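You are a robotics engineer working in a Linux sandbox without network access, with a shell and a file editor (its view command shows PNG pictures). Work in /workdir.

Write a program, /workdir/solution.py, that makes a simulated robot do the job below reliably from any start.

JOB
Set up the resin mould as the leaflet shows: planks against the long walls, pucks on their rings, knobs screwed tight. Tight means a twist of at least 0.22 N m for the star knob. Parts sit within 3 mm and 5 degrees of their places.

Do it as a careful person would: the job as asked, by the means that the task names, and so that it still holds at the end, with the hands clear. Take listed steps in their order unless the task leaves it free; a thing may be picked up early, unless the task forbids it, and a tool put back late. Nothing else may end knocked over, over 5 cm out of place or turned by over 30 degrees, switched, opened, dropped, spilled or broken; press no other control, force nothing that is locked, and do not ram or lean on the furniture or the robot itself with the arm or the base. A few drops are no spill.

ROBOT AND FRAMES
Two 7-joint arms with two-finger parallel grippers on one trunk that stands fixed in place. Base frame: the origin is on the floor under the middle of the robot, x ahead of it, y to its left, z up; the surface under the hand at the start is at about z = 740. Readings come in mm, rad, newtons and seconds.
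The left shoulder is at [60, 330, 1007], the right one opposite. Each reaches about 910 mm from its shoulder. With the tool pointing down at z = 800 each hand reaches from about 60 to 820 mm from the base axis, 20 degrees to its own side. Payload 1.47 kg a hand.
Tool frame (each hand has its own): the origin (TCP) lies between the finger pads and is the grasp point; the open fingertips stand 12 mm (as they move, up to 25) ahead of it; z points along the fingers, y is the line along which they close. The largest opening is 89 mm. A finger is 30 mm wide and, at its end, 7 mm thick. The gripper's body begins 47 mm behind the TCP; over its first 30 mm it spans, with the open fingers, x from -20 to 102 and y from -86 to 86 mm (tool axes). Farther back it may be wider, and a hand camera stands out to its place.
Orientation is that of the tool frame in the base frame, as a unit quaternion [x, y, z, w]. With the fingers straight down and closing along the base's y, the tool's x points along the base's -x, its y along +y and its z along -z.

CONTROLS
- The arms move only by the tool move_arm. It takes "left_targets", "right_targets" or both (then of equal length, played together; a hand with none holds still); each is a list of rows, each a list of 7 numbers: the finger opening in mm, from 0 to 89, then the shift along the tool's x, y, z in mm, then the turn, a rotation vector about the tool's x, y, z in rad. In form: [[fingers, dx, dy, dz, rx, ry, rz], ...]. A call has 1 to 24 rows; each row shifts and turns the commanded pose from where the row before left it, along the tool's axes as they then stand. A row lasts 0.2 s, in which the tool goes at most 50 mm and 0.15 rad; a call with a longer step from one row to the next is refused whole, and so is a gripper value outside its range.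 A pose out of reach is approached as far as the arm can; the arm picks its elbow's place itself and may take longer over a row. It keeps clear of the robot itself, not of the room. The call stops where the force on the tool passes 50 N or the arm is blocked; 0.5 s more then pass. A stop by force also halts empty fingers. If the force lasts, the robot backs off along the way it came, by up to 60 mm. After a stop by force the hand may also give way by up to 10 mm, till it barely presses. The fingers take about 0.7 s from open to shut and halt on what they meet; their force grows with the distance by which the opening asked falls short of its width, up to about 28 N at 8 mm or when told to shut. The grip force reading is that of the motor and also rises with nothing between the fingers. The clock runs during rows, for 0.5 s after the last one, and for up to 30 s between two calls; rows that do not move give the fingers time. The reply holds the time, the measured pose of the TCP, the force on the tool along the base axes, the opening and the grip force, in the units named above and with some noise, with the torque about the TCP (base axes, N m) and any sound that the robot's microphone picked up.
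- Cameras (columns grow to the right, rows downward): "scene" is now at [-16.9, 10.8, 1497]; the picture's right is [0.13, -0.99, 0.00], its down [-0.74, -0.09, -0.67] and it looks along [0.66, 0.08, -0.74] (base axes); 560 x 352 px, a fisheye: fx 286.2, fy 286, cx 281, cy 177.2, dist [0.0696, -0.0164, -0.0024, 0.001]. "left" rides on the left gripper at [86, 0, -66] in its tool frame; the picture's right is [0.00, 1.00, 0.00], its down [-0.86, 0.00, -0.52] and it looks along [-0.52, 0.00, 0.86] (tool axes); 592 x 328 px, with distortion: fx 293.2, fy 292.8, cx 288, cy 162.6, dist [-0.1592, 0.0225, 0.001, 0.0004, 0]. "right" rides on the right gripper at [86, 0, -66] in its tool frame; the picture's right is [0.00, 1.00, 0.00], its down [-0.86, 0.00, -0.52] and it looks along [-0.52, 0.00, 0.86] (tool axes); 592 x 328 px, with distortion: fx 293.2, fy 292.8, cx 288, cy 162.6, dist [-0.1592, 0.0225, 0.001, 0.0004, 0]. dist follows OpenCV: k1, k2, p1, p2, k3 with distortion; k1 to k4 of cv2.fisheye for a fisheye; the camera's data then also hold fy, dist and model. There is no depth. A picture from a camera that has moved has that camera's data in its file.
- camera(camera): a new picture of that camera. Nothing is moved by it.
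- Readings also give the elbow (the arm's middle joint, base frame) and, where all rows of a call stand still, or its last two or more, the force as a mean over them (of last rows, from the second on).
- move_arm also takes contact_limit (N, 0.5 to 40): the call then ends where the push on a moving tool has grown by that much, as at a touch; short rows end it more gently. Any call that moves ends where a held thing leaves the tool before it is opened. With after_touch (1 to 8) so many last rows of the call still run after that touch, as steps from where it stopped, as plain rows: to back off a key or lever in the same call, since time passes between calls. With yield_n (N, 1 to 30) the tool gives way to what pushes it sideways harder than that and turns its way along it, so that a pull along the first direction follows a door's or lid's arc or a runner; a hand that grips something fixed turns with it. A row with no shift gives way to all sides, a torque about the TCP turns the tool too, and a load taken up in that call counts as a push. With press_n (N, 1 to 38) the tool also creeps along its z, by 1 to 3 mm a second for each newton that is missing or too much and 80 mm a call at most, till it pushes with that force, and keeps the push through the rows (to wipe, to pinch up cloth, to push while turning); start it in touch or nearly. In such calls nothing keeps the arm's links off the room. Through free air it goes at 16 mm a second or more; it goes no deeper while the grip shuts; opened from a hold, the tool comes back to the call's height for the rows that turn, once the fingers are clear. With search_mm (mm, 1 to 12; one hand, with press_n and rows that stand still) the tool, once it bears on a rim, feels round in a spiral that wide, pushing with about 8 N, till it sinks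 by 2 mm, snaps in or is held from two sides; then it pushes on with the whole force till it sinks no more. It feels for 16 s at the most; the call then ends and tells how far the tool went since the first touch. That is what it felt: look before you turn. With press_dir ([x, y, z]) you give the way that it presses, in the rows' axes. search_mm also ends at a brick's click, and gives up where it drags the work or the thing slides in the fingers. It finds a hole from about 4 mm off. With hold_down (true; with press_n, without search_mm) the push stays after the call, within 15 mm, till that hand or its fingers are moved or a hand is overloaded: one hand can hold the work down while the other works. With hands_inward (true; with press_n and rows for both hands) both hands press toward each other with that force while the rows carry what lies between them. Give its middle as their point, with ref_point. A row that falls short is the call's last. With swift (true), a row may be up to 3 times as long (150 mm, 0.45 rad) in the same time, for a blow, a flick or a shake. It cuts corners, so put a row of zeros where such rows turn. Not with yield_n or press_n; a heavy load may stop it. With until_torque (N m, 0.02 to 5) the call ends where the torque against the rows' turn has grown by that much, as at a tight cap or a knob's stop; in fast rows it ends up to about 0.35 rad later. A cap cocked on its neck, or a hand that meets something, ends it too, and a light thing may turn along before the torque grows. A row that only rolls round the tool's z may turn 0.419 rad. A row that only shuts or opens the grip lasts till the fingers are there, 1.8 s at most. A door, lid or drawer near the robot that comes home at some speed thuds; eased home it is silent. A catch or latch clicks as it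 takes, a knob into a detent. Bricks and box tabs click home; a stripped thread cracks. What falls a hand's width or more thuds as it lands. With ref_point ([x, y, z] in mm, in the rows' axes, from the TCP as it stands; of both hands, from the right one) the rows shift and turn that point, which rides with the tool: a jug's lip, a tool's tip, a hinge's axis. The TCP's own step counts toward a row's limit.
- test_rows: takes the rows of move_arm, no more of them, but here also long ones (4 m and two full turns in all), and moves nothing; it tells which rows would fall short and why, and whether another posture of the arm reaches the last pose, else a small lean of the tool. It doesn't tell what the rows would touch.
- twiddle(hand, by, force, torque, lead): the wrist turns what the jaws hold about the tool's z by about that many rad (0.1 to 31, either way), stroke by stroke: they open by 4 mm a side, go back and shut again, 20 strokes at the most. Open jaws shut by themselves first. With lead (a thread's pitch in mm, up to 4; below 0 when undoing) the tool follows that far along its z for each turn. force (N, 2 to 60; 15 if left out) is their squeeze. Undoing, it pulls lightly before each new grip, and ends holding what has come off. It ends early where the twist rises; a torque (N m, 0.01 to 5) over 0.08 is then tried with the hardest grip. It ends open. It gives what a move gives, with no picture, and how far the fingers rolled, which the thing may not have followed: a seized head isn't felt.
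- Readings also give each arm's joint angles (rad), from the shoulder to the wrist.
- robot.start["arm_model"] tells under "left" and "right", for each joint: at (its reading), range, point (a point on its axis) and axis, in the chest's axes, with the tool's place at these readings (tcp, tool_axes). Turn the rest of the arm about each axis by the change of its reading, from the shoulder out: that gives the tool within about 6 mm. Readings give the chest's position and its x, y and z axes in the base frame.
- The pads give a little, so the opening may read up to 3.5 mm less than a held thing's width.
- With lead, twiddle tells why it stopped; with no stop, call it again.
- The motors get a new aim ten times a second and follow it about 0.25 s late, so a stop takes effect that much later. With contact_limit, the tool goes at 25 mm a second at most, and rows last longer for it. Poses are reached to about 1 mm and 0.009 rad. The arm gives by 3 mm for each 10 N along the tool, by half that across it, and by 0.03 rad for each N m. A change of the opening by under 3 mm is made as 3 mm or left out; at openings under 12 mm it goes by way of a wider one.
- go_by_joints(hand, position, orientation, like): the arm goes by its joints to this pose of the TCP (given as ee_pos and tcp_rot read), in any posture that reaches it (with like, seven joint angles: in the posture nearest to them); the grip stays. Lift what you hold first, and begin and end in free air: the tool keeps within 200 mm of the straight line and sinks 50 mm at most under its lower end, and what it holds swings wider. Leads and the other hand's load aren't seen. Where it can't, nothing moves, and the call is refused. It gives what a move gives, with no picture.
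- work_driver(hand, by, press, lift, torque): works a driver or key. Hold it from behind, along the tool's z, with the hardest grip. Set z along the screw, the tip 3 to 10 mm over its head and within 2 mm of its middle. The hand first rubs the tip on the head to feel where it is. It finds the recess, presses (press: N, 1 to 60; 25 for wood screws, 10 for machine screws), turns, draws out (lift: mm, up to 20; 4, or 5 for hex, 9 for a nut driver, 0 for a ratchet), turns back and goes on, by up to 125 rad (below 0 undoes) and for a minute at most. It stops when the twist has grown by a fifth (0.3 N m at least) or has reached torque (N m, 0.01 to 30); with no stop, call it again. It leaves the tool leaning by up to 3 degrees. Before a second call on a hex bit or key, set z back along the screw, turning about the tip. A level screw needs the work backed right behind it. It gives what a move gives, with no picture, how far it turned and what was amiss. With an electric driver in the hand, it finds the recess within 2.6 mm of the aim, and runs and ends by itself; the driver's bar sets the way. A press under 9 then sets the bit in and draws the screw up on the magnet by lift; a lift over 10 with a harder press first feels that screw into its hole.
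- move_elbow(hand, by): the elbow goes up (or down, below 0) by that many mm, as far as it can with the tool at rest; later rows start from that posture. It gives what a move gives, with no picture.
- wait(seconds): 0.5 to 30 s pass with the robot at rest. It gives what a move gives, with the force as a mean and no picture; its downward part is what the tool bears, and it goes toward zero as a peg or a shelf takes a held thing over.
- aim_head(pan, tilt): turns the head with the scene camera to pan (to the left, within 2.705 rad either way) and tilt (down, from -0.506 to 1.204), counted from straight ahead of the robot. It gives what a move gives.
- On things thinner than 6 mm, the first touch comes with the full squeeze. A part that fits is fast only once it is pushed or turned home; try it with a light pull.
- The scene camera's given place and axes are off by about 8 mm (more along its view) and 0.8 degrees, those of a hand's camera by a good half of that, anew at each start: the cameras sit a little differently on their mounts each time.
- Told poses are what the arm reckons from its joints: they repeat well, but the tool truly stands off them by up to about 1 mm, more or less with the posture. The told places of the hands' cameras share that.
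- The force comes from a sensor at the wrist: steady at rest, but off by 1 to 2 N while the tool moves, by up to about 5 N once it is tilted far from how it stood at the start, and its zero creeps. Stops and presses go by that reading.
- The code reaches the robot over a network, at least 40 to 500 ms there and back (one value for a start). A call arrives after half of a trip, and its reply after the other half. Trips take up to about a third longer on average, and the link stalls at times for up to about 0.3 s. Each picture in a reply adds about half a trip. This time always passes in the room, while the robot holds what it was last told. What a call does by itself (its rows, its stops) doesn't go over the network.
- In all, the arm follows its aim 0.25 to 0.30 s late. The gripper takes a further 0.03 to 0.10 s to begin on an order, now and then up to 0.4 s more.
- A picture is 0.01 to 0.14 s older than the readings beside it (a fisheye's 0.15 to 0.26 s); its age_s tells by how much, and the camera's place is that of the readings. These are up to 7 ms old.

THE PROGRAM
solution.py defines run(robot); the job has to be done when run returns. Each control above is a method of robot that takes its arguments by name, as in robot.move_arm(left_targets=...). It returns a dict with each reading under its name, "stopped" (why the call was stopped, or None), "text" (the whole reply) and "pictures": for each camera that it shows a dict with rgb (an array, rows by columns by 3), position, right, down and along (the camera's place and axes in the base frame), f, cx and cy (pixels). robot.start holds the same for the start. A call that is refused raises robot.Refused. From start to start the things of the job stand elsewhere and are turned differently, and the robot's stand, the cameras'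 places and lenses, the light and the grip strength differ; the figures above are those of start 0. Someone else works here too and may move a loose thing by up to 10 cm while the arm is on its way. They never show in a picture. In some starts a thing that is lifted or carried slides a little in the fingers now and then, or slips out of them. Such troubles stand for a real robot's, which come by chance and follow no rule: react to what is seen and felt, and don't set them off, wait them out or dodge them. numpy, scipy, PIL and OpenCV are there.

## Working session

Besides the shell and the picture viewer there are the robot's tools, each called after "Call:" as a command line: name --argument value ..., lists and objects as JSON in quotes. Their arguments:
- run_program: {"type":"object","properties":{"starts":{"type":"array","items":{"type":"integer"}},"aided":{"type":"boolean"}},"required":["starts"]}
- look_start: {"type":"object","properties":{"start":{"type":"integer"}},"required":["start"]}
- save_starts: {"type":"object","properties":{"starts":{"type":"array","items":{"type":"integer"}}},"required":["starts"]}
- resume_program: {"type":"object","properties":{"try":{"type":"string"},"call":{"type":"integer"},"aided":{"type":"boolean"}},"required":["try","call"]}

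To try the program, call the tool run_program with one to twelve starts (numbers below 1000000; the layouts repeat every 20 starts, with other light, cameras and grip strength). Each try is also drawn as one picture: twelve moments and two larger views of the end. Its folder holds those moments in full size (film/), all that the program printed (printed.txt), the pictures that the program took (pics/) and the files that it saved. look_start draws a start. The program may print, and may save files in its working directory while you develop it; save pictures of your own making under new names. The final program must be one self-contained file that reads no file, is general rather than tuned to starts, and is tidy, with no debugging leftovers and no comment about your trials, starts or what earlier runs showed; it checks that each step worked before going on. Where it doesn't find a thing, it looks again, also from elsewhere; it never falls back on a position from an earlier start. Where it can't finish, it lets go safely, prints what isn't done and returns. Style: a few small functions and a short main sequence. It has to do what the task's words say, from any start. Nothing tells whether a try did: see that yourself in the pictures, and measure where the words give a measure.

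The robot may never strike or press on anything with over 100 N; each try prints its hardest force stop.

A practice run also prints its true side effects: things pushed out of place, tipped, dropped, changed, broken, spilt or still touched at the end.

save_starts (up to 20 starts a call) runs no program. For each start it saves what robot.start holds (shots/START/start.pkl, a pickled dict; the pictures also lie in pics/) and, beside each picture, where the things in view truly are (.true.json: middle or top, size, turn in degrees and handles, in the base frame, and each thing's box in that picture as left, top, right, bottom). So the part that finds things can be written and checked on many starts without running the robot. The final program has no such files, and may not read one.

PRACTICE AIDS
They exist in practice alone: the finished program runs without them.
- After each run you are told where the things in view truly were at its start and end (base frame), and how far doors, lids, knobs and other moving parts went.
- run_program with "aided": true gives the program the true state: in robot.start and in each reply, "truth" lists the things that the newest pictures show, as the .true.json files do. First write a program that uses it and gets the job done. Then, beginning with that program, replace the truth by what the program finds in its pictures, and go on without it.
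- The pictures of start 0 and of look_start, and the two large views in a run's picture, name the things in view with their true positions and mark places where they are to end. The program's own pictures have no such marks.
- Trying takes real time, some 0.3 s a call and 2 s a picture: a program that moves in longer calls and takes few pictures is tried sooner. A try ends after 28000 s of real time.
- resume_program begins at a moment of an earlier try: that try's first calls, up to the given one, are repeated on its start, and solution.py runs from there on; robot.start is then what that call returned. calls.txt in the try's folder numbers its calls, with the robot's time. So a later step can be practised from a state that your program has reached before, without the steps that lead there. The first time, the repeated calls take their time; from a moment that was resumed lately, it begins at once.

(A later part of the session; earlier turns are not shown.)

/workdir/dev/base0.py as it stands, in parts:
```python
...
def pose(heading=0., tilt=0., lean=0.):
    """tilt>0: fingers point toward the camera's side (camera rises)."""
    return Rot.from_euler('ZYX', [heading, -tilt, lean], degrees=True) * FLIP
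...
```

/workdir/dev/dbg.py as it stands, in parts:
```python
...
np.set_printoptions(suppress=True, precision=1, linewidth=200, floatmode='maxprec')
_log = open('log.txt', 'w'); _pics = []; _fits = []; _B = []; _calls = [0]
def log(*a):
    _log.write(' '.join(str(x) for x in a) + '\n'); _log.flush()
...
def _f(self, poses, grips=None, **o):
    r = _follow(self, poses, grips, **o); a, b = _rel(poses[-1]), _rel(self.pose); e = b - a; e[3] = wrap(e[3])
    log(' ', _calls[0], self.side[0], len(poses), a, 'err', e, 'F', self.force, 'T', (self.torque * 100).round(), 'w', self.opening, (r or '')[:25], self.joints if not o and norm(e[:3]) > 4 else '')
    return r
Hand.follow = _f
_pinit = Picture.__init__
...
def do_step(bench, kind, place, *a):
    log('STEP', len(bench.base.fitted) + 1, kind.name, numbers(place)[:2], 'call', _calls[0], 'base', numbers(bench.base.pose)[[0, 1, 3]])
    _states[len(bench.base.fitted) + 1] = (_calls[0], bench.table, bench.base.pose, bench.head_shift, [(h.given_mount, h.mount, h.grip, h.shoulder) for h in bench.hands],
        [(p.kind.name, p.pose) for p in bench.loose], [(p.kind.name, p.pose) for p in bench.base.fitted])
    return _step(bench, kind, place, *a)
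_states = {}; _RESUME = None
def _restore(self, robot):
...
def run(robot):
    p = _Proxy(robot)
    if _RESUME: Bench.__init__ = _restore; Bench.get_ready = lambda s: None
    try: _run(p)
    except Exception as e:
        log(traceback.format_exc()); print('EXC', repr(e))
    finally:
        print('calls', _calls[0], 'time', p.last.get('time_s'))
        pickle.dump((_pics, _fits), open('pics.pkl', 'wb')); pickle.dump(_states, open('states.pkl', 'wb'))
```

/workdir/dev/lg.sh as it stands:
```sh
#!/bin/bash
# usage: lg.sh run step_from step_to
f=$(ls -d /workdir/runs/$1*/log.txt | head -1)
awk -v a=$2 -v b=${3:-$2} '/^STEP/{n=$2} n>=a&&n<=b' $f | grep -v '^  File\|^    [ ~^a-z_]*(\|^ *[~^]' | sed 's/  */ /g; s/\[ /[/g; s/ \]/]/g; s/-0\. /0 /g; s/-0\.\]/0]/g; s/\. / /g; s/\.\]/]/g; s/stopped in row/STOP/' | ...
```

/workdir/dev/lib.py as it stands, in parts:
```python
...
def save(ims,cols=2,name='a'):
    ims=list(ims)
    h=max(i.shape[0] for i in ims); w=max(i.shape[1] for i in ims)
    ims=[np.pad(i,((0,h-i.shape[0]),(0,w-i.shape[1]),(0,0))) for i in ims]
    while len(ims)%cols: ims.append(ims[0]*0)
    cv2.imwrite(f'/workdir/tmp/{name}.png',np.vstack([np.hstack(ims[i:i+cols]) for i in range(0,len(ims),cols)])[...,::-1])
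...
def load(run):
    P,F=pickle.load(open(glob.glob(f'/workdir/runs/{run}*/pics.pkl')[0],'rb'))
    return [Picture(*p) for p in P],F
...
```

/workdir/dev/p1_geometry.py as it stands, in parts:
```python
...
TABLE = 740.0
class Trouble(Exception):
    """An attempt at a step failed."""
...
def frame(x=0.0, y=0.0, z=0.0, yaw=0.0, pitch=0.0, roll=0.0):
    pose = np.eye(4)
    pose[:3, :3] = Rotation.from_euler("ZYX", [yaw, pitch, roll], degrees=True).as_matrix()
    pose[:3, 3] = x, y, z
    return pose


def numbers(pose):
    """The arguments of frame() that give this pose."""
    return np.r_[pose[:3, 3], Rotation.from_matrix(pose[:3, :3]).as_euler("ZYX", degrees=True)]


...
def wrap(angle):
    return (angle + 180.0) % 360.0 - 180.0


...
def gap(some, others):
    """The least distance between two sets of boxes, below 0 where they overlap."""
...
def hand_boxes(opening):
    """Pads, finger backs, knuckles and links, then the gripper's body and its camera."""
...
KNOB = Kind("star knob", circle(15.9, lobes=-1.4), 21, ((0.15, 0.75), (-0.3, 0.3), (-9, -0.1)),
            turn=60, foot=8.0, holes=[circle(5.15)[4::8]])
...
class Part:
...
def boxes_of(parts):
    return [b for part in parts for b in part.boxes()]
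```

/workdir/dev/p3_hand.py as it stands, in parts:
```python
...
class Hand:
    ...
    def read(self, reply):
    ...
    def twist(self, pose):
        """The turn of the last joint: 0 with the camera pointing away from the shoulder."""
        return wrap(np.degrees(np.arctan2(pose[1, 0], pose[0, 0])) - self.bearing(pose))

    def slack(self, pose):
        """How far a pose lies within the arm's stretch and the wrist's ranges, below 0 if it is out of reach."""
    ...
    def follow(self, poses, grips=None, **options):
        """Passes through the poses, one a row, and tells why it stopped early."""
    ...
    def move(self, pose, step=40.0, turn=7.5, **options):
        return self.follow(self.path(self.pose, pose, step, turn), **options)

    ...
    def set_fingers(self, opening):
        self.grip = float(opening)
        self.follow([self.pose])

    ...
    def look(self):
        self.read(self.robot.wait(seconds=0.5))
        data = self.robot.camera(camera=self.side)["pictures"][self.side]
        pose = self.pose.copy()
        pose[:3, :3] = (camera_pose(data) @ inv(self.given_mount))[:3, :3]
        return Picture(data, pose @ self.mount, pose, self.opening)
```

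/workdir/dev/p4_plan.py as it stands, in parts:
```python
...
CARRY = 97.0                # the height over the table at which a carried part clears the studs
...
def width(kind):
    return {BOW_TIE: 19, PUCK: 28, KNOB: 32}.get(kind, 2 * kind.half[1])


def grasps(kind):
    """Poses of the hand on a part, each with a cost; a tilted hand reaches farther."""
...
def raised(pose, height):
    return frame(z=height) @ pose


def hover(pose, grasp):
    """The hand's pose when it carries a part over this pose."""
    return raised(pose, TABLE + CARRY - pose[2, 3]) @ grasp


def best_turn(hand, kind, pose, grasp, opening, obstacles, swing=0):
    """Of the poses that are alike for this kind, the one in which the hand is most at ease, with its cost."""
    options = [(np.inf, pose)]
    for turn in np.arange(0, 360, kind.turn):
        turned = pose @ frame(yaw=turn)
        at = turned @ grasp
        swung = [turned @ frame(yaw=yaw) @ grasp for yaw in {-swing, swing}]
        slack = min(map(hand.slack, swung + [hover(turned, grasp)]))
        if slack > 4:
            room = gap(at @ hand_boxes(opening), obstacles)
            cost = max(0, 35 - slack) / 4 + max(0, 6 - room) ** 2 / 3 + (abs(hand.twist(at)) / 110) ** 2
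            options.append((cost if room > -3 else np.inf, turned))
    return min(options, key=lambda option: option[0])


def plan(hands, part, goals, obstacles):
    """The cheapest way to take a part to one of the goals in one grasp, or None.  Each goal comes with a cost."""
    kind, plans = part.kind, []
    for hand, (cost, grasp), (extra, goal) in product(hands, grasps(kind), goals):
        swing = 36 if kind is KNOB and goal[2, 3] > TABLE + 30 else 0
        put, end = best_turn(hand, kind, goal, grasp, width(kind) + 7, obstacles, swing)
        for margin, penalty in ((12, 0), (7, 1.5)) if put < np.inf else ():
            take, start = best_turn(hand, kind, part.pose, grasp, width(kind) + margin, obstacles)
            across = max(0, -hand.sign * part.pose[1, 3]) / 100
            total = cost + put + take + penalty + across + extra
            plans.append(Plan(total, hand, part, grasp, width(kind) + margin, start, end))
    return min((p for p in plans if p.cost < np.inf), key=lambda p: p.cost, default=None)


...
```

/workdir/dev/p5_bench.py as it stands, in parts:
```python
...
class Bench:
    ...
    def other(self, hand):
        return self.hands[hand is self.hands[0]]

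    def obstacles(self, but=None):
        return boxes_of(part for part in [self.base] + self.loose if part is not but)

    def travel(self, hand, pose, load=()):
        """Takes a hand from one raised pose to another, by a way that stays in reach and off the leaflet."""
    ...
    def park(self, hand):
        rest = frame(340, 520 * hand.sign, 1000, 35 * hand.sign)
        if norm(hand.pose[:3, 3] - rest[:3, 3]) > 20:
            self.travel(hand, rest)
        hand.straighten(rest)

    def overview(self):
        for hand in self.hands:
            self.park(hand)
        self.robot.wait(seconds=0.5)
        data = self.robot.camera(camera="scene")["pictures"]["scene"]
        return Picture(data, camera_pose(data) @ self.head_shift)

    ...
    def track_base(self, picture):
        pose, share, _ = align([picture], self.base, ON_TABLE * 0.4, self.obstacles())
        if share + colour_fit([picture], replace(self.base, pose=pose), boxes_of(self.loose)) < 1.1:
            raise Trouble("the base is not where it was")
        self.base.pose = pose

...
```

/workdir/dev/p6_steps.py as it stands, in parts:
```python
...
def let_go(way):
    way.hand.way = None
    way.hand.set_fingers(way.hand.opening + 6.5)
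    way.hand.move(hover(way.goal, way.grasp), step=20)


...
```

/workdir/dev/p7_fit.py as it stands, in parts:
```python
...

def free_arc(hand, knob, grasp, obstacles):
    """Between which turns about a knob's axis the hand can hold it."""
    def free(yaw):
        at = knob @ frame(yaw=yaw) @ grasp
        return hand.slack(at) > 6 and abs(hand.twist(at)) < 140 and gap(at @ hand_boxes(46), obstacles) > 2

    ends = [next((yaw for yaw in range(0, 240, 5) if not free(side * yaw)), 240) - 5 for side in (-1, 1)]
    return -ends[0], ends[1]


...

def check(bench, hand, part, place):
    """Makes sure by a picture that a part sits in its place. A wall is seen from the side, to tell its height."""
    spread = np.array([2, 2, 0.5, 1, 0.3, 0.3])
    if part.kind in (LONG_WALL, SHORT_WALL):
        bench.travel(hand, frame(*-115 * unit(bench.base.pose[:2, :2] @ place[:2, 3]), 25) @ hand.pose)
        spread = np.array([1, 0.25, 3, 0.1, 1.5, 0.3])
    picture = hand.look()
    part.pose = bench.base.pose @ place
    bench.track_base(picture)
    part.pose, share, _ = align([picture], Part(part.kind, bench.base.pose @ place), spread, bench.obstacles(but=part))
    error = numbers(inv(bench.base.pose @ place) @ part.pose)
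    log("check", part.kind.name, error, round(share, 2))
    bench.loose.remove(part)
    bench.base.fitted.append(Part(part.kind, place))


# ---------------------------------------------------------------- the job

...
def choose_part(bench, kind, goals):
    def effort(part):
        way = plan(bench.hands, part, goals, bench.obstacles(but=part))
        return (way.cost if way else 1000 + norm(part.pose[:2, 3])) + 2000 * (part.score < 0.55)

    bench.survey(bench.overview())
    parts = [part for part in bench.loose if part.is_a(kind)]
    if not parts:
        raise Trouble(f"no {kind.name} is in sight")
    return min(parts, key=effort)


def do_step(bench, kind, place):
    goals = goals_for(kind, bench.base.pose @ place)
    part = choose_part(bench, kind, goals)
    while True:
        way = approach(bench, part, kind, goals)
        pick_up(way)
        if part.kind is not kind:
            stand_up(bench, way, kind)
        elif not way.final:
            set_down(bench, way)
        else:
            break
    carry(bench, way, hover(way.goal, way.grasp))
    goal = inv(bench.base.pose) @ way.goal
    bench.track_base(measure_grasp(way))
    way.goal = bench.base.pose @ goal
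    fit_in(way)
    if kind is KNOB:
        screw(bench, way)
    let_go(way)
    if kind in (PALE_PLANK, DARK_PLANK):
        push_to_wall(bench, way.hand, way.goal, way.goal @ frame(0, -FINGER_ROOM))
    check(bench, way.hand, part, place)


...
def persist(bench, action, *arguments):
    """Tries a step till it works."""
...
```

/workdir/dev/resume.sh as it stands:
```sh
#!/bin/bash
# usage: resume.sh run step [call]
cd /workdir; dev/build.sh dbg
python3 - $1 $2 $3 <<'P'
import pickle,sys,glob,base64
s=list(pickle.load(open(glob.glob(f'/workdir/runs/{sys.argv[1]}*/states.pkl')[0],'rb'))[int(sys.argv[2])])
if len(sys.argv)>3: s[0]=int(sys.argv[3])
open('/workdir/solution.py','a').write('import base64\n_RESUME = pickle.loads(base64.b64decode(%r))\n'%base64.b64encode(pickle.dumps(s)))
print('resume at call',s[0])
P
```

View /workdir/runs/018_start0/film.png

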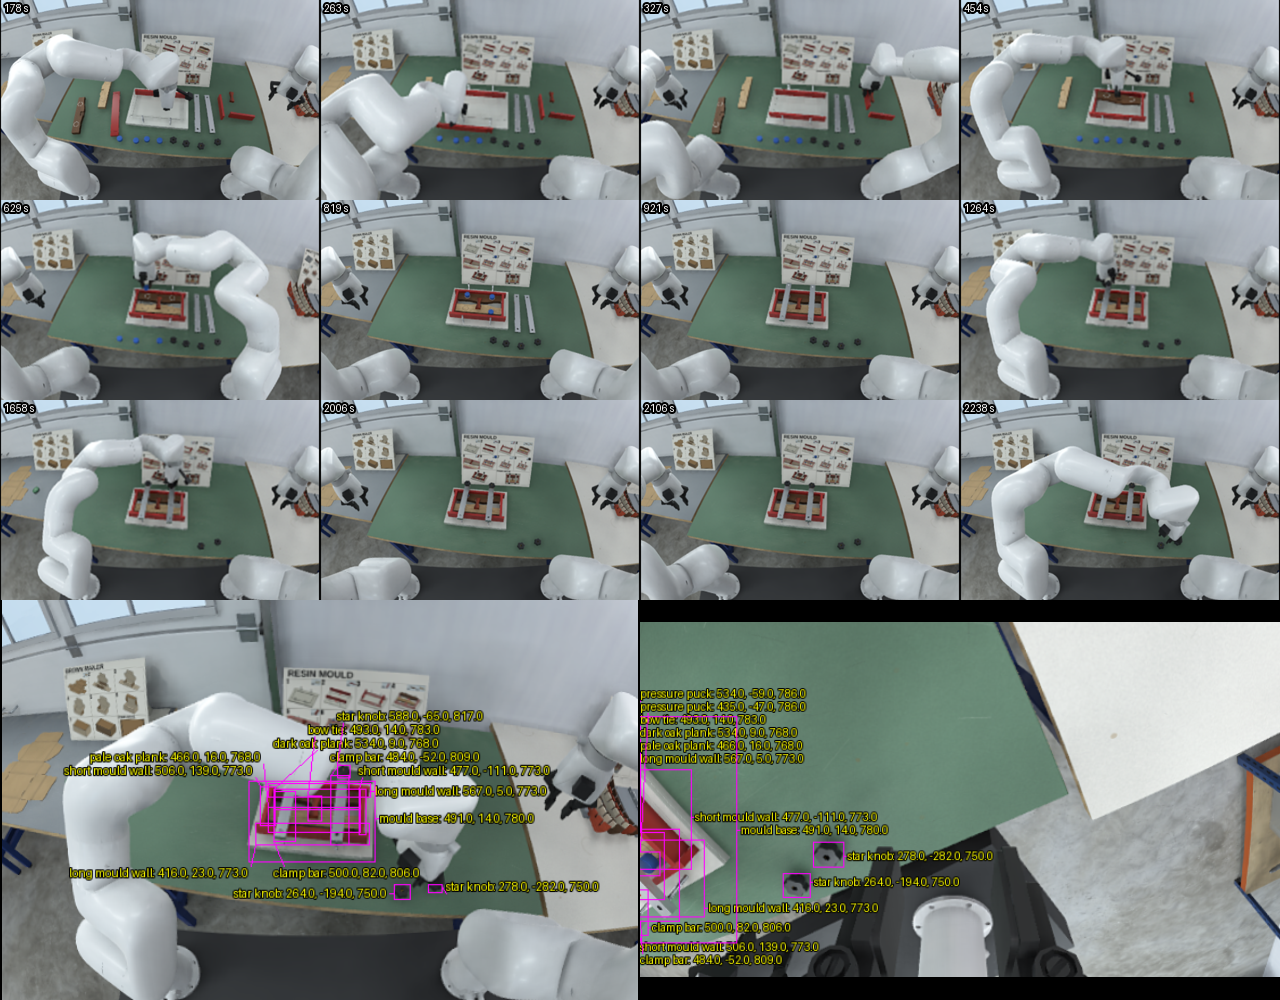

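```bash
cd /workdir; dev/lg.sh 018 14 14 | grep "^turned\|^ step" | awk '/^turned/{printf "\n%s %s %s | ",$2,$3,$4} /step/{printf "%s ",$4}'; echo; dev/lg.sh 018 15 15 | grep "^turned\|^ step\|touch" | awk '/^turned|touch/{printf "\n%s %s %s | ",$2,$3,$4} /step/{printf "%s ",$4}'; echo; dev/lg.sh 018 14 14 | tail -22;  dev/lg.sh 018 15 15 | tail -22; ls runs/018_start0 runs/018_start0/film
```

```text
90 0.04 None | 
270 0.011 None | 
450 0.029 None | 
630 0.05 None | 
810 0.03 None | 
990 -0.0 None | 
1170 0.041 None | 
1350 0.041 None | 
1530 0.01 None | 
1710 0.03 None | 
1890 0.03 None | 
2070 0.05 None | 
2250 -0.011 None | 
2343 -0.029 STOP | 0.07 0.06 0.041 0.07 0.05 0.06 0.03 0.06 0.04 0.03 0.06 0.08 0.03 0.071 
2345 -0.04 STOP | 0.07 0.06 0.07 0.06 0.07 0.049 0.063 0.063 0.064 0.051 0.071 0.061 0.051 0.03 
2347 -0.078 STOP | 0.076 0.076 0.071 -0.041 0.057 -0.013 0.058 0.07 -0.0 0.089 0.029 0.062 0.031 0.091 
2349 -0.071 STOP | 0.061 0.031 0.046 0.078 0.056 0.048 0.036 0.024 0.038 0.039 0.038 0.056 0.084 0.055 
2349 0.01 STOP | 0.0 0.012 -0.021 -0.028 0.041 0.02 0.06 0.059 0.022 0.08 0.02 -0.01 -0.03 0.07 
2351 -0.05 STOP | 0.038 0.037 0.625 

[-0.6 -0.2 6.5 | 
90 0.05 None | 
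269 0.049 None | 
450 0.05 None | 
630 0.04 None | 
810 0.06 None | 
990 0.04 None | 
1170 0.05 None | 
1350 0.06 None | 
1530 0.03 None | 
1710 0.06 None | 
1890 0.04 None | 
2070 0.04 None | 
2250 0.07 None | 
2430 0.06 None | 
2442 -0.05 STOP | 0.068 0.08 0.068 0.069 0.079 0.071 0.07 0.079 0.018 0.041 0.08 -0.0 0.1 0.06 
2444 -0.091 STOP | 0.08 0.083 0.062 0.064 0.083 0.062 0.068 0.057 0.067 0.066 0.022 0.077 0.067 0.068 
2446 -0.029 STOP | 0.049 -0.012 0.06 0.061 -0.019 0.09 0.031 0.091 0.066 0.03 -0.01 -0.041 0.08 0.081 
2450 -0.04 STOP | 0.05 0.05 0.061 0.051 0.051 0.073 0.088 0.077 0.106 0.064 0.074 0.08 0.09 0.064 
2451 -0.024 STOP | 0.063 0.047 0.09 0.071 0.049 0.058 0.055 0.069 0.07 0.038 0.08 0.07 0.07 0.089 
2455 -0.02 STOP | 0.062 0.045 0.073 0.051 0.065 0.044 0.055 0.316 0.643 
 697 l 1 [105 68 99.6 14.8 0 0] err [-0.1 0.1 -0.9 0.2 0.1 0.1] F [0.3 -0.9 -14.7] T [-2 11 9] w 31.9 
 step 34.6 34.7 -0.01 31.9
 699 l 2 [105 68 99.6 12.8 0 0] err [-0.3 0.1 -0.2 0 0.1 0.1] F [-0.1 0 -14.5] T [-6 18 10] w 31.9 
 step 32.6 32.4 -0.03 31.9
 701 l 1 [105 68 99.6 10.8 0 0] err [-0.1 0 -0.4 0.4 0 0.2] F [0.1 -1.7 -15] T [-2 8 9] w 31.9 
 step 30.6 31.0 0.07 31.9
 703 l 1 [104.8 68.1 99.3 11.2 0.1 0.2] err [1.9 -0.7 1.8 -0.1 -0.5 -0.1] F [0.7 0.1 0] T [-3 11 1] w 46.1 
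 704 l 3 [105 68 99.6 70.8 0 0] err [-0.5 -0.1 -0.1 0 0.1 0.1] F [0.8 -0.4 0.3] T [1 12 1] w 46.1 
 705 l 1 [104.5 67.9 99.5 70.8 0.1 0.1] err [2.1 0.4 0.5 0 0.2 -0.4] F [4.7 -1.8 -0.1] T [5 -1 1] w 31.9 
 706 l 37 [105 68 98.9 -109.8 0 0] err [1.6 0.3 1.1 178.8 0.3 -0.3] F [0.6 -0.1 -0.1] T [2 9 -5] w 31.9 STOP 2 (left ha 
turned 2351 -0.05 STOP 2 (left hand): the torque grew by the amount asked; the commanded pose is now the measured one
 707 l 1 [105 68 99.6 67 0 0] err [1.5 0.3 0.4 0.9 0.2 -0.3] F [4.6 -1 -0.1] T [-26 14 6] w 31.9 
 step 86.8 87.7 0.038 31.9
 709 l 2 [105 68 99.6 65 0 0] err [1.3 0.3 0.4 -0.1 -0.1 -0.3] F [5.9 -1.7 -0.1] T [-11 -8 8] w 31.9 
 step 84.8 84.7 0.037 31.9
 711 l 1 [105 68 99.6 63 0 0] err [1 0.6 0.5 1 0 0.2] F [6.7 -1.9 -0.1] T [-18 -16 67] w 32.5 
 step 82.8 83.8 0.625 32.5
 713 l 1 [106 68.6 100.1 64 0 0.2] err [0 0.1 0 0.2 0.1 0.1] F [0.4 0 0.2] T [-2 7 2] w 39.1 
 714 l 2 [105 68 127.6 63 0 0] err [-4.2 -1.7 -0.9 -1.6 -0.4 0.2] F [0.6 -0.1 0] T [0 10 1] w 39.1 [0.4 0.5 0.1 1.6 -0.1 1 1.5]
 align 17 base [1 3.4 0 -0.3 0 0] 0.67 
 align 17 star knob [0.6 1.4 0 0.4 0 0] 0.49 
check star knob [0.6 1.4 0 0.4 0 0] 0.49
 step 42.9 43.1 0.062 31.9
 969 l 2 [105 -68 99.6 0.9 0 0] err [0.5 0.2 6 0.3 -0.1 -0.1] F [-6.5 7.8 16.5] T [10 18 8] w 31.9 [0.6 0.8 0.1 1.2 -0.1 1.1 0.6]
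 step 40.9 41.1 0.045 31.9
 971 l 2 [105 -68 99.6 -1.1 0 0] err [2.1 0.4 1.5 -0.1 -0.5 -0.4] F [-1.9 6.1 16.6] T [14 29 7] w 31.9 
 step 38.9 38.8 0.073 31.9
 973 l 1 [105 -68 99.6 -3.1 0 0] err [2.2 0.3 1.4 0.2 -0.3 -0.3] F [-0.8 5.2 17.3] T [-5 4 8] w 31.9 
 step 36.9 37.0 0.051 31.9
 975 l 2 [105 -68 99.6 -5.1 0 0] err [2.1 0.1 1.3 0.1 -0.5 0] F [5.6 2.3 16.7] T [2 19 10] w 31.9 
 step 34.9 34.9 0.065 31.9
 977 l 2 [105 -68 99.6 -7.1 0 0] err [2 0.1 1.2 0.4 -0.4 0.2] F [8.4 1.1 16.1] T [5 -16 7] w 31.9 
 step 32.9 33.3 0.044 31.9
 979 l 2 [105 -68 99.6 -9.1 0 0] err [2 0.1 1.2 0.1 -0.4 0.2] F [10.6 1.7 17.8] T [-15 -13 8] w 31.9 
 step 30.9 30.9 0.055 31.9
 981 l 1 [105 -68 99.6 -11.1 0 0] err [1.4 -0.3 1.1 0.4 -0.1 0] F [12.8 0.5 18.4] T [6 -22 33] w 31.9 
 step 28.9 29.1 0.316 31.9
 983 l 2 [105 -68 99.6 -13.1 0 0] err [-1.4 -0.5 0.4 0.7 0.1 -0.1] F [9 0.5 19.3] T [1 -15 66] w 32.5 
 step 26.9 27.6 0.643 32.5
 985 l 1 [103.6 -68.5 100 -12.4 0.2 0] err [-0.1 0 0 0.1 0 0] F [0.8 0.4 0] T [-8 14 2] w 39.1 
 986 l 2 [105 -68 127.6 -13.1 0 0] err [-10.6 -0.3 -20.1 -1.7 1.9 -0.2] F [0.6 0.4 0.1] T [-9 10 1] w 39.1 [0.5 0.8 0.2 1.2 -0.1 1.2 0.3]
 align 21 base [-0.4 1.4 0 -0.9 0 0] 0.56 
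 align 21 star knob [2 -0.8 0 -0.3 0 0] 0.42 
check star knob [2 -0.8 0 -0.3 0 0] 0.42
runs/018_start0:
calls.txt
film
film.png
log.txt
pics
pics.pkl
printed.txt
solution.py
states.pkl

runs/018_start0/film:
00_178s.png
01_263s.png
02_327s.png
03_454s.png
04_629s.png
05_819s.png
06_921s.png
07_1264s.png
08_1658s.png
09_2006s.png
10_2106s.png
11_2238s.png
```

```bash
cd /workdir; grep "align.*base" runs/018_start0/log.txt | tail -12; python3 -c "
exec(open('dev/lib.py').read()); P,F=load('018'); save([P[i].data['rgb'] for i in (16,17,20,21,24,27)],2)"; dev/lg.sh 018 16 16 | head -34
```

```text
   align 12 base [-0.3  0.2  0.   0.   0.   0. ] 0.74 
   align 13 base [ 0.2 -0.3  0.   0.   0.   0. ] 0.75 
   align 16 base [-0.4  0.4  0.   0.1  0.  -0. ] 0.76 
   align 17 base [ 1.   3.4 -0.  -0.3  0.  -0. ] 0.67 
   align 20 base [-0.1 -0.1  0.  -0.   0.  -0. ] 0.77 
   align 21 base [-0.4  1.4  0.  -0.9 -0.   0. ] 0.56 
   align 24 base [-0.9  3.5  0.   0.5 -0.   0. ] 0.62 
   align 28 base [-0.  -0.3  0.   0.  -0.   0. ] 0.55 
   align 31 base [ 0.   0.   0.   0.1 -0.   0. ] 0.53 
   align 34 base [-0.3 -0.1 -0.   0.  -0.   0. ] 0.61 
   align 37 base [ 0.1 -0.  -0.   0.  -0.   0. ] 0.54 
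   align 40 base [ 0.1 -0.1  0.   0.  -0.   0. ] 0.55 
STEP 16 star knob [-105 68] call 988 base [491.9 11.5 -7]
 989 l 17 [-213.2 486 260 42 0 0] err [-0.1 -0.4 1.8 -0.2 -0.1 -0.1] F [0.6 0.2 0.1] T [-4 13 2] w 39.1 
 way left cost 2.0 grasp [0 0 30.6 0 0 0] goal [-105 68 69 -20 0 0] slack 58 56 True
 992 l 19 [-202.7 -234.1 127.6 -68 0 0] err [1.8 -0.4 -3.2 0 0.3 0] F [1 0.5 0.2] T [-10 15 2] w 43.2 
 align 23 star knob [0.4 1.8 0 18.6 0 0] 0.81 
identify [('star knob', 0.89)]
 way left cost 2.0 grasp [0 0 30.6 0 0 0] goal [-105 68 69 -20 0 0] slack 58 56 True
 995 l 3 [-203.9 -232.8 127.6 -49.3 0 0] err [0.7 0 0.2 0.1 0.1 0.1] F [0.8 0.4 0] T [-7 14 2] w 43.2 
 996 l 2 [-203.9 -232.8 59.6 -49.3 0 0] err [-0.6 -0.4 -0.2 0.1 0.2 -0.1] F [0.6 0.2 0] T [-5 11 1] w 43.2 
 997 l 6 [-203.9 -232.8 30.6 -49.3 0 0] err [-0.1 0.2 0.2 -0.1 0.1 -0.1] F [0.7 0.4 0] T [-8 13 1] w 43.2 
 998 l 1 [-204 -232.6 30.8 -49.4 0.1 -0.1] err [0.1 0 0.2 0.2 0 0] F [0.8 0.2 0.1] T [-6 13 1] w 31.9 
 999 l 5 [-204 -232.6 128 -49.3 0.1 0] err [-0.7 0.4 -0.1 -0.1 0.1 -0.1] F [0.7 0.2 -0.6] T [-5 12 1] w 31.9 
 1000 l 8 [-105.1 68 128 -20 0.1 0] err [0 0.2 0 0.1 -0.3 0.3] F [0.4 0.1 -0.5] T [-4 10 2] w 31.9 
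 align 24 star knob [-0.2 -0.1 0 0 0 0] 0.82 
 align 24 star knob [0 -0.1 4 0 -0.7 0] 0.8 
 align 24 base [-0.9 3.5 0 0.5 0 0] 0.62 
 1003 l 1 [-104.9 68.1 117 -20 0.1 0] err [-0.1 0.6 -0.9 -0.3 -0.2 0.2] F [0.7 0.4 -0.3] T [-8 12 2] w 31.9 
 1004 l 4 [-104.9 68.1 107 -20 0.1 0] err [0 -0.6 4.8 0.2 0.2 -0.1] F [0.5 0.5 0.9] T [-9 11 2] w 31.9 STOP 4 (left ha 
 1005 l 17 [-104.9 68.1 110.6 -19.8 0.3 -0.1] err [0 -0.3 0.8 0 0 0] F [0.8 0.3 2.9] T [-7 15 1] w 31.9 
 1006 l 2 [-104.9 68.1 107 -20 0.1 0] err [-0.1 -0.2 4.6 0.2 0.2 -0.1] F [0.7 0.3 1.9] T [-7 12 2] w 31.9 STOP 2 (left ha 
 1007 l 17 [-104.9 68.1 110.4 -19.8 0.3 -0.1] err [0.3 -0.2 1.1 0.1 -0.1 0] F [1.4 0.1 2.8] T [-8 13 2] w 31.9 
 1008 l 2 [-104.9 68.1 107 -20 0.1 0] err [0 -0.1 4.6 0.3 0.2 -0.1] F [1.1 0.2 2.2] T [-6 15 2] w 31.9 STOP 2 (left ha 
 1009 l 17 [-104.9 68.1 110.4 -19.7 0.3 -0.1] err [0.2 -0.7 1.1 -0.5 -0.3 -0.2] F [0.8 -1.2 2.9] T [-9 16 2] w 31.9 
 1010 l 2 [-104.9 68.1 107 -20 0.1 0] err [0 -0.5 4.6 -0.2 -0.1 -0.1] F [0.8 0.5 1.8] T [-7 15 1] w 31.9 STOP 2 (left ha 
TROUBLE the star knob doesn't go in
 1011 r 1 [-90.2 -548.6 257.3 -28.3 0.1 0] err [0.2 0 0.2 0 0 0] F [0.1 -0.1 0.3] T [1 1 -2] w 34.5 
 1012 l 2 [-104.9 67.6 137 -20.2 0.1 -0.1] err [0.1 0.3 0 0 0 0] F [0.6 0.3 -0.5] T [-6 11 1] w 31.9 
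 1013 l 8 [-205.1 -234.3 128 -49.9 0.1 0] err [1.6 0 -0.4 0.6 -0.1 -0.1] F [0.9 0.2 -0.5] T [-6 14 1] w 31.9 
 1014 l 4 [-205.1 -234.3 51 -49.9 0.1 0] err [-0.7 -0.7 0.3 -0.6 -0.1 0.3] F [0.9 0.3 -0.3] T [-7 16 2] w 31.9 
 1015 l 10 [-205.1 -234.3 27 -49.9 0.1 0] err [0.4 0.3 3.8 -0.1 0.2 -0.1] F [0.6 0.3 0.3] T [-7 10 1] w 31.9 STOP 10 (left h 
 1016 l 1 [-204.7 -234 30.8 -50 0.3 -0.2] err [0 0 0 0 0 0] F [0.7 0.5 0.1] T [-9 11 1] w 38.3 
 1017 l 5 [-205.1 -234.3 128 -49.9 0.1 0] err [-0.6 1 -0.7 -0.1 0.2 -0.1] F [0.9 0.3 0] T [-7 14 1] w 38.3 
STEP 16 star knob [-105 68] call 1017 base [491.5 15.1 -6.5]
 1018 l 19 [-207.7 484.5 260 41.5 0 0] err [-3.7 -1.4 0.7 0.2 -0.3 0] F [1 0.3 0.2] T [-7 17 1] w 38.3 
```

View /workdir/tmp/a.png

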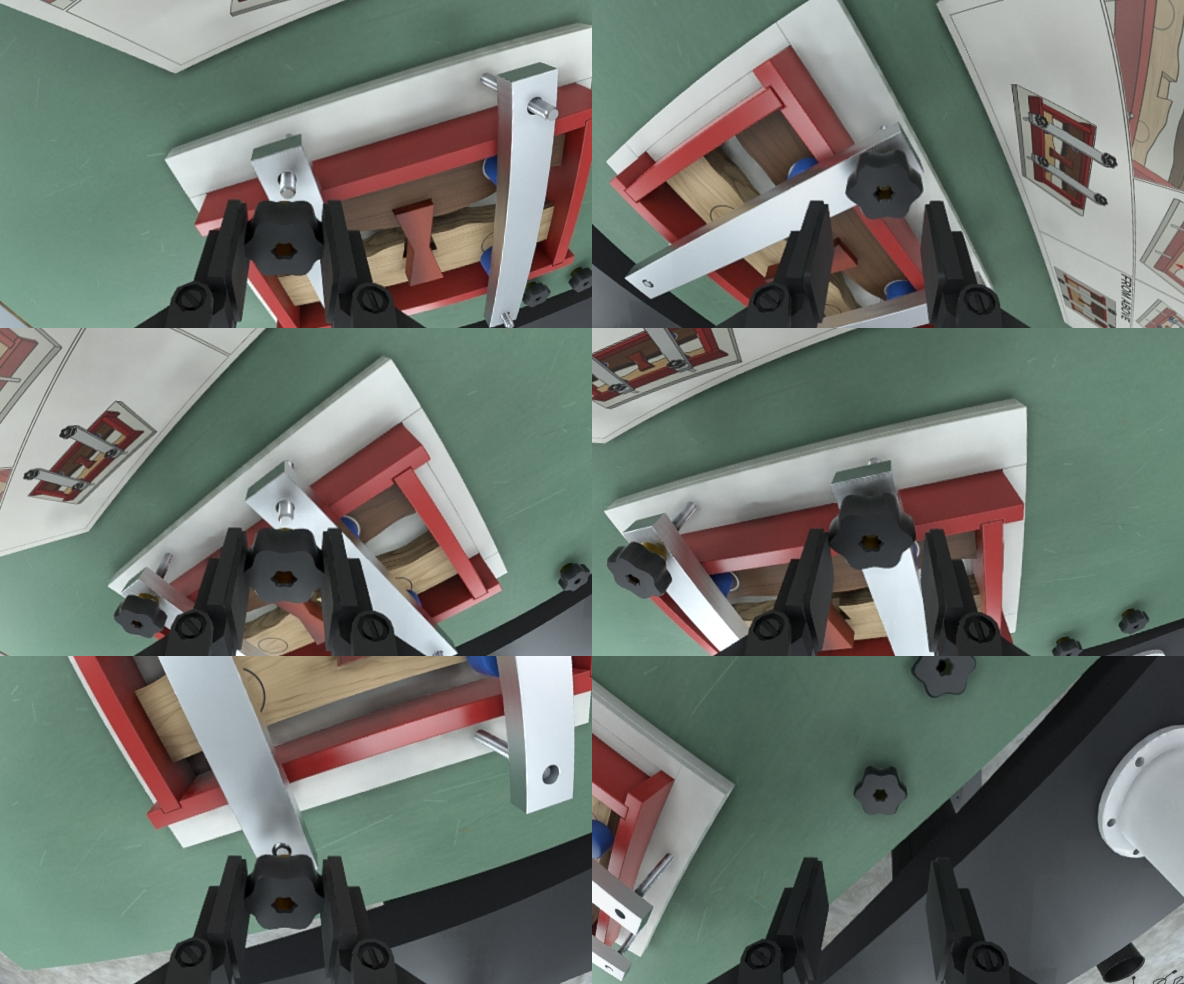

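```bash
cd /workdir; python3 - <<'E'
s=open('dev/p7_fit.py').read()
a=s.index('def free_arc'); b=s.index('def check(')
s=s[:a]+s[b:]
a=s.index('# ---------------------------------------------------------------- the job')
fit,job=s[:a].rstrip('\n')+'\n','\n\n'+s[a:]
open('dev/p7_fit.py','w').write(fit)
open('dev/p8_knobs.py','w').write('''

# ---------------------------------------------------------------- screwing

PITCH = 1.25
RUN_DOWN = 4.5 * 360        # the turn that leaves a knob just clear of its bar
TIGHT = 0.33                # N m
KNOB_OPENING = 46.0


def free_arc(hand, axis, grasp, obstacles):
    """Between which turns about a knob's axis the hand can hold it."""
    def free(yaw):
        at = axis @ frame(yaw=yaw) @ grasp
        return hand.slack(at) > 6 and abs(hand.twist(at)) < 140 and gap(at @ hand_boxes(KNOB_OPENING), obstacles) > 2

    ends = [next((yaw for yaw in range(0, 240, 5) if not free(side * yaw)), 240) - 5 for side in (-1, 1)]
    return -ends[0], ends[1]


def swing(hand, axis, angle, step, lead=0.0, **options):
    """Turns the hand about an axis from where it stands. Gives the angle that it went and whether it was stopped."""
    start, count = inv(axis) @ hand.pose, int(abs(angle) / step) + 1
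    turns = np.linspace(0, angle, count + 1)[1:]
    stopped = hand.follow([axis @ frame(z=lead * turn / 360, yaw=turn) @ start for turn in turns], **options)
    return angle / 2 + wrap(numbers(inv(axis) @ hand.pose @ inv(start))[3] - angle / 2), stopped


def twist_on(hand, axis):
    """The torque with which a knob resists being turned clockwise."""
    return hand.torque[2] + np.cross((hand.pose[:3, 3] - axis[:3, 3]) / 1000, hand.force)[2]


def stroke(hand, axis, angle, step):
    """Grips a knob and turns it clockwise. Gives the angle that it went and whether it is tight."""
    zero = twist_on(hand, axis)
    hand.set_fingers(0)
    if not -5 < hand.opening - width(KNOB) < 6:
        raise Trouble("the fingers missed the star knob")
    turned, stopped = swing(hand, axis, -angle, step, PITCH, until_torque=0.16)
    log("turned", round(turned), round(twist_on(hand, axis) - zero, 2), stopped)
    for _ in range(10 if stopped else 0):
        turned += swing(hand, axis, -1, 2)[0]
        log("   step", round(turned, 1), round(twist_on(hand, axis) - zero, 2))
        if twist_on(hand, axis) - zero > TIGHT:
            break
    tight = twist_on(hand, axis) - zero > TIGHT
    hand.set_fingers(KNOB_OPENING)
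    return -turned, tight


def screw(way, angle, step, obstacles):
    """Turns the knob between the open fingers stroke by stroke, by an angle or till it is tight, which it tells."""
    hand, axis = way.hand, way.goal
    arcs = [(free_arc(hand, axis, grasp, obstacles), grasp) for _, grasp in grasps(KNOB)]
    (low, high), way.grasp = max(arcs, key=lambda arc: arc[0][1] - arc[0][0])
    if high - low < 65:
        raise Trouble("the hand has no room to turn the star knob")
    yaw, tight = 0.0, False
    hand.move(axis @ way.grasp, step=5)
    while angle > 3 and not tight:
        start = yaw + 60 * ((min(high, max(low + angle, yaw) + 59) - yaw) // 60)
        swing(hand, axis, start - yaw, 20, swift=True)
        hand.move(axis @ frame(yaw=start) @ way.grasp)
        turned, tight = stroke(hand, axis, min(start - low, angle, 180), step)
        yaw, angle = start - turned, angle - max(turned, 10)
        way.goal = axis @ frame(yaw=yaw)
    return tight


def run_down(bench, way):
    """Screws a knob that the hand has set on its stud down to just over the bar."""
    hand = way.hand
    hand.move(raised(way.goal, 2) @ way.grasp, step=2, contact_limit=3)
    log("touch", numbers(inv(way.goal) @ hand.pose @ inv(way.grasp)))
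    hand.way = None
    hand.set_fingers(KNOB_OPENING)
    screw(way, RUN_DOWN, 8, bench.obstacles(but=way.part))


def tighten(bench, knob):
    """Gives a knob on its stud another half turn at most, and tells whether it is tight."""
    base, obstacles = bench.base.pose, bench.obstacles(but=knob)
    way = plan(bench.hands, Part(KNOB, base @ knob.pose), [(0, base @ knob.pose)], obstacles)
    if not way:
        raise Trouble("a star knob is out of reach")
    hand = way.hand
    bench.park(bench.other(hand))
    hand.grip = KNOB_OPENING
    bench.travel(hand, hover(way.goal, way.grasp))
    bench.track_base(hand.look())
    way.goal = bench.base.pose @ inv(base) @ way.goal
    if hand.move(way.goal @ way.grasp, step=5, contact_limit=4):
        raise Trouble("the fingers met something on their way to the star knob")
    tight = screw(way, 180, 1.5, obstacles)
    knob.pose = inv(bench.base.pose) @ way.goal
    hand.move(hover(way.goal, way.grasp), step=20)
    return tight
''')
job=job.replace('''    if kind is KNOB:
        screw(bench, way)
    let_go(way)
''','''    if kind is KNOB:
        run_down(bench, way)
        place = inv(bench.base.pose) @ way.goal
    let_go(way)
''')
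job=job.replace('''    bench.overview()
''','''    loose = [part for part in bench.base.fitted if part.kind is KNOB]
    for _ in range(8):
        loose = [knob for knob in loose if not persist(bench, tighten, knob)]
    bench.overview()
''') if False else job[:job.rindex('    bench.overview()\n')]+'''    loose = [part for part in bench.base.fitted if part.kind is KNOB]
    for _ in range(8):
        loose = [knob for knob in loose if not persist(bench, tighten, knob)]
    bench.overview()
'''
open('dev/p9_job.py','w').write(job)
s=open('dev/p5_bench.py').read()
s=s.replace('''        return boxes_of(part for part in [self.base] + self.loose if part is not but)''','''        base = replace(self.base, fitted=[part for part in self.base.fitted if part is not but])
        return boxes_of(part for part in [base] + self.loose if part is not but)''')
open('dev/p5_bench.py','w').write(s)
s=open('dev/p4_plan.py').read()
s=s.replace('''    return raised(pose, TABLE + CARRY - pose[2, 3]) @ grasp''','''    return raised(pose, max(TABLE + CARRY - pose[2, 3], 42)) @ grasp''')
s=s.replace('''def best_turn(hand, kind, pose, grasp, opening, obstacles, swing=0):''','''def best_turn(hand, kind, pose, grasp, opening, obstacles, sweep=0):''').replace('{-swing, swing}','{-sweep, sweep}').replace('swing = 36','sweep = 36').replace('obstacles, swing)','obstacles, sweep)')
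open('dev/p4_plan.py','w').write(s)
s=open('dev/dbg.py').read()
s=s.replace('''_states = {}; _RESUME = None''','''_tighten = tighten
def _save(bench, key):
    _states[key] = (_calls[0], bench.table, bench.base.pose, bench.head_shift, [(h.given_mount, h.mount, h.grip, h.shoulder) for h in bench.hands],
        [(p.kind.name, p.pose) for p in bench.loose], [(p.kind.name, p.pose) for p in bench.base.fitted])
def tighten(bench, knob):
    n = max(list(_states) + [17]) + 1
    log('STEP', n, 'tighten', numbers(knob.pose)[[0, 1, 3]], 'call', _calls[0], 'base', numbers(bench.base.pose)[[0, 1, 3]]); _save(bench, n)
    return _tighten(bench, knob)
_states = {}; _RESUME = None''')
s=s.replace('''    _states[len(bench.base.fitted) + 1] = (_calls[0], bench.table, bench.base.pose, bench.head_shift, [(h.given_mount, h.mount, h.grip, h.shoulder) for h in bench.hands],
        [(p.kind.name, p.pose) for p in bench.loose], [(p.kind.name, p.pose) for p in bench.base.fitted])
''','''    _save(bench, len(bench.base.fitted) + 1)
''')
s=s.replace('''            return r
        return g''','''            if k == 'camera' and r.get('truth') and _B and _B[0].base:
                _truth.append((len(_pics), r['truth']))
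            return r
        return g''').replace("_log = open('log.txt', 'w');","_log = open('log.txt', 'w'); _truth = [];").replace("pickle.dump(_states, open('states.pkl', 'wb'))","pickle.dump(_states, open('states.pkl', 'wb')); pickle.dump(_truth, open('truth.pkl', 'wb'))")
open('dev/dbg.py','w').write(s)
E
dev/resume.sh 018 14
```

```text
1244 solution.py
resume at call 461
```

Call:
resume_program --try "018_start0" --call 461 --aided true

```text
start 0: the program ran to its end; ended at 2333 s after 542 calls; force stops 0; side effects: mould puck on the floor; picture: runs/019_start0/film.png
truly, at the start (base frame, mm): long mould wall middle [492.0, 212.0, 761.0], turned -6.0 degrees; short mould wall middle [484.0, -341.0, 761.0], turned -5.0 degrees; clamp bar middle [459.0, -202.0, 747.0], turned -6.0 degrees; long mould wall middle [458.0, 262.0, 761.0], turned 6.0 degrees; short mould wall middle [418.0, -451.0, 761.0], turned -101.0 degrees; clamp bar middle [452.0, -270.0, 747.0], turned -2.0 degrees; pale oak plank middle [606.0, 335.0, 750.0], turned 0.0 degrees; dark oak plank middle [440.0, 456.0, 750.0], turned -174.0 degrees; bow tie middle [563.0, -433.0, 748.0], turned 77.0 degrees; pressure puck middle [303.0, 200.0, 748.0], turned -90.0 degrees; pressure puck middle [295.0, 117.0, 748.0], turned 100.0 degrees; pressure puck middle [303.0, 64.0, 748.0], turned -99.0 degrees; pressure puck middle [296.0, 2.0, 748.0], turned -95.0 degrees; star knob middle [295.0, -64.0, 750.0], turned -96.0 degrees; star knob middle [276.0, -124.0, 750.0], turned -176.0 degrees; star knob middle [261.0, -195.0, 750.0], turned -56.0 degrees
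truly, at the end (base frame, mm): long mould wall middle [565.0, 0.0, 773.0], turned 84.0 degrees; short mould wall middle [503.0, 134.0, 773.0], turned -6.0 degrees; clamp bar middle [497.0, 76.0, 802.0], turned -6.0 degrees; long mould wall middle [413.0, 16.0, 773.0], turned -96.0 degrees; short mould wall middle [477.0, -118.0, 773.0], turned -6.0 degrees; clamp bar middle [483.0, -59.0, 802.0], turned -6.0 degrees; pale oak plank middle [464.0, 10.0, 768.0], turned -96.0 degrees; dark oak plank middle [533.0, 4.0, 768.0], turned 84.0 degrees; bow tie middle [491.0, 8.0, 783.0], turned 84.0 degrees; pressure puck middle [433.0, -54.0, 786.0], turned -163.0 degrees; pressure puck middle [533.0, -64.0, 786.0], turned 28.0 degrees; star knob middle [601.0, 65.0, 819.0], turned -51.0 degrees; star knob middle [587.0, -70.0, 819.0], turned -139.0 degrees; star knob middle [392.0, 86.0, 819.0], turned -46.0 degrees; star knob middle [378.0, -49.0, 819.0], turned -43.0 degrees
calls 1003 time 2331.9
```

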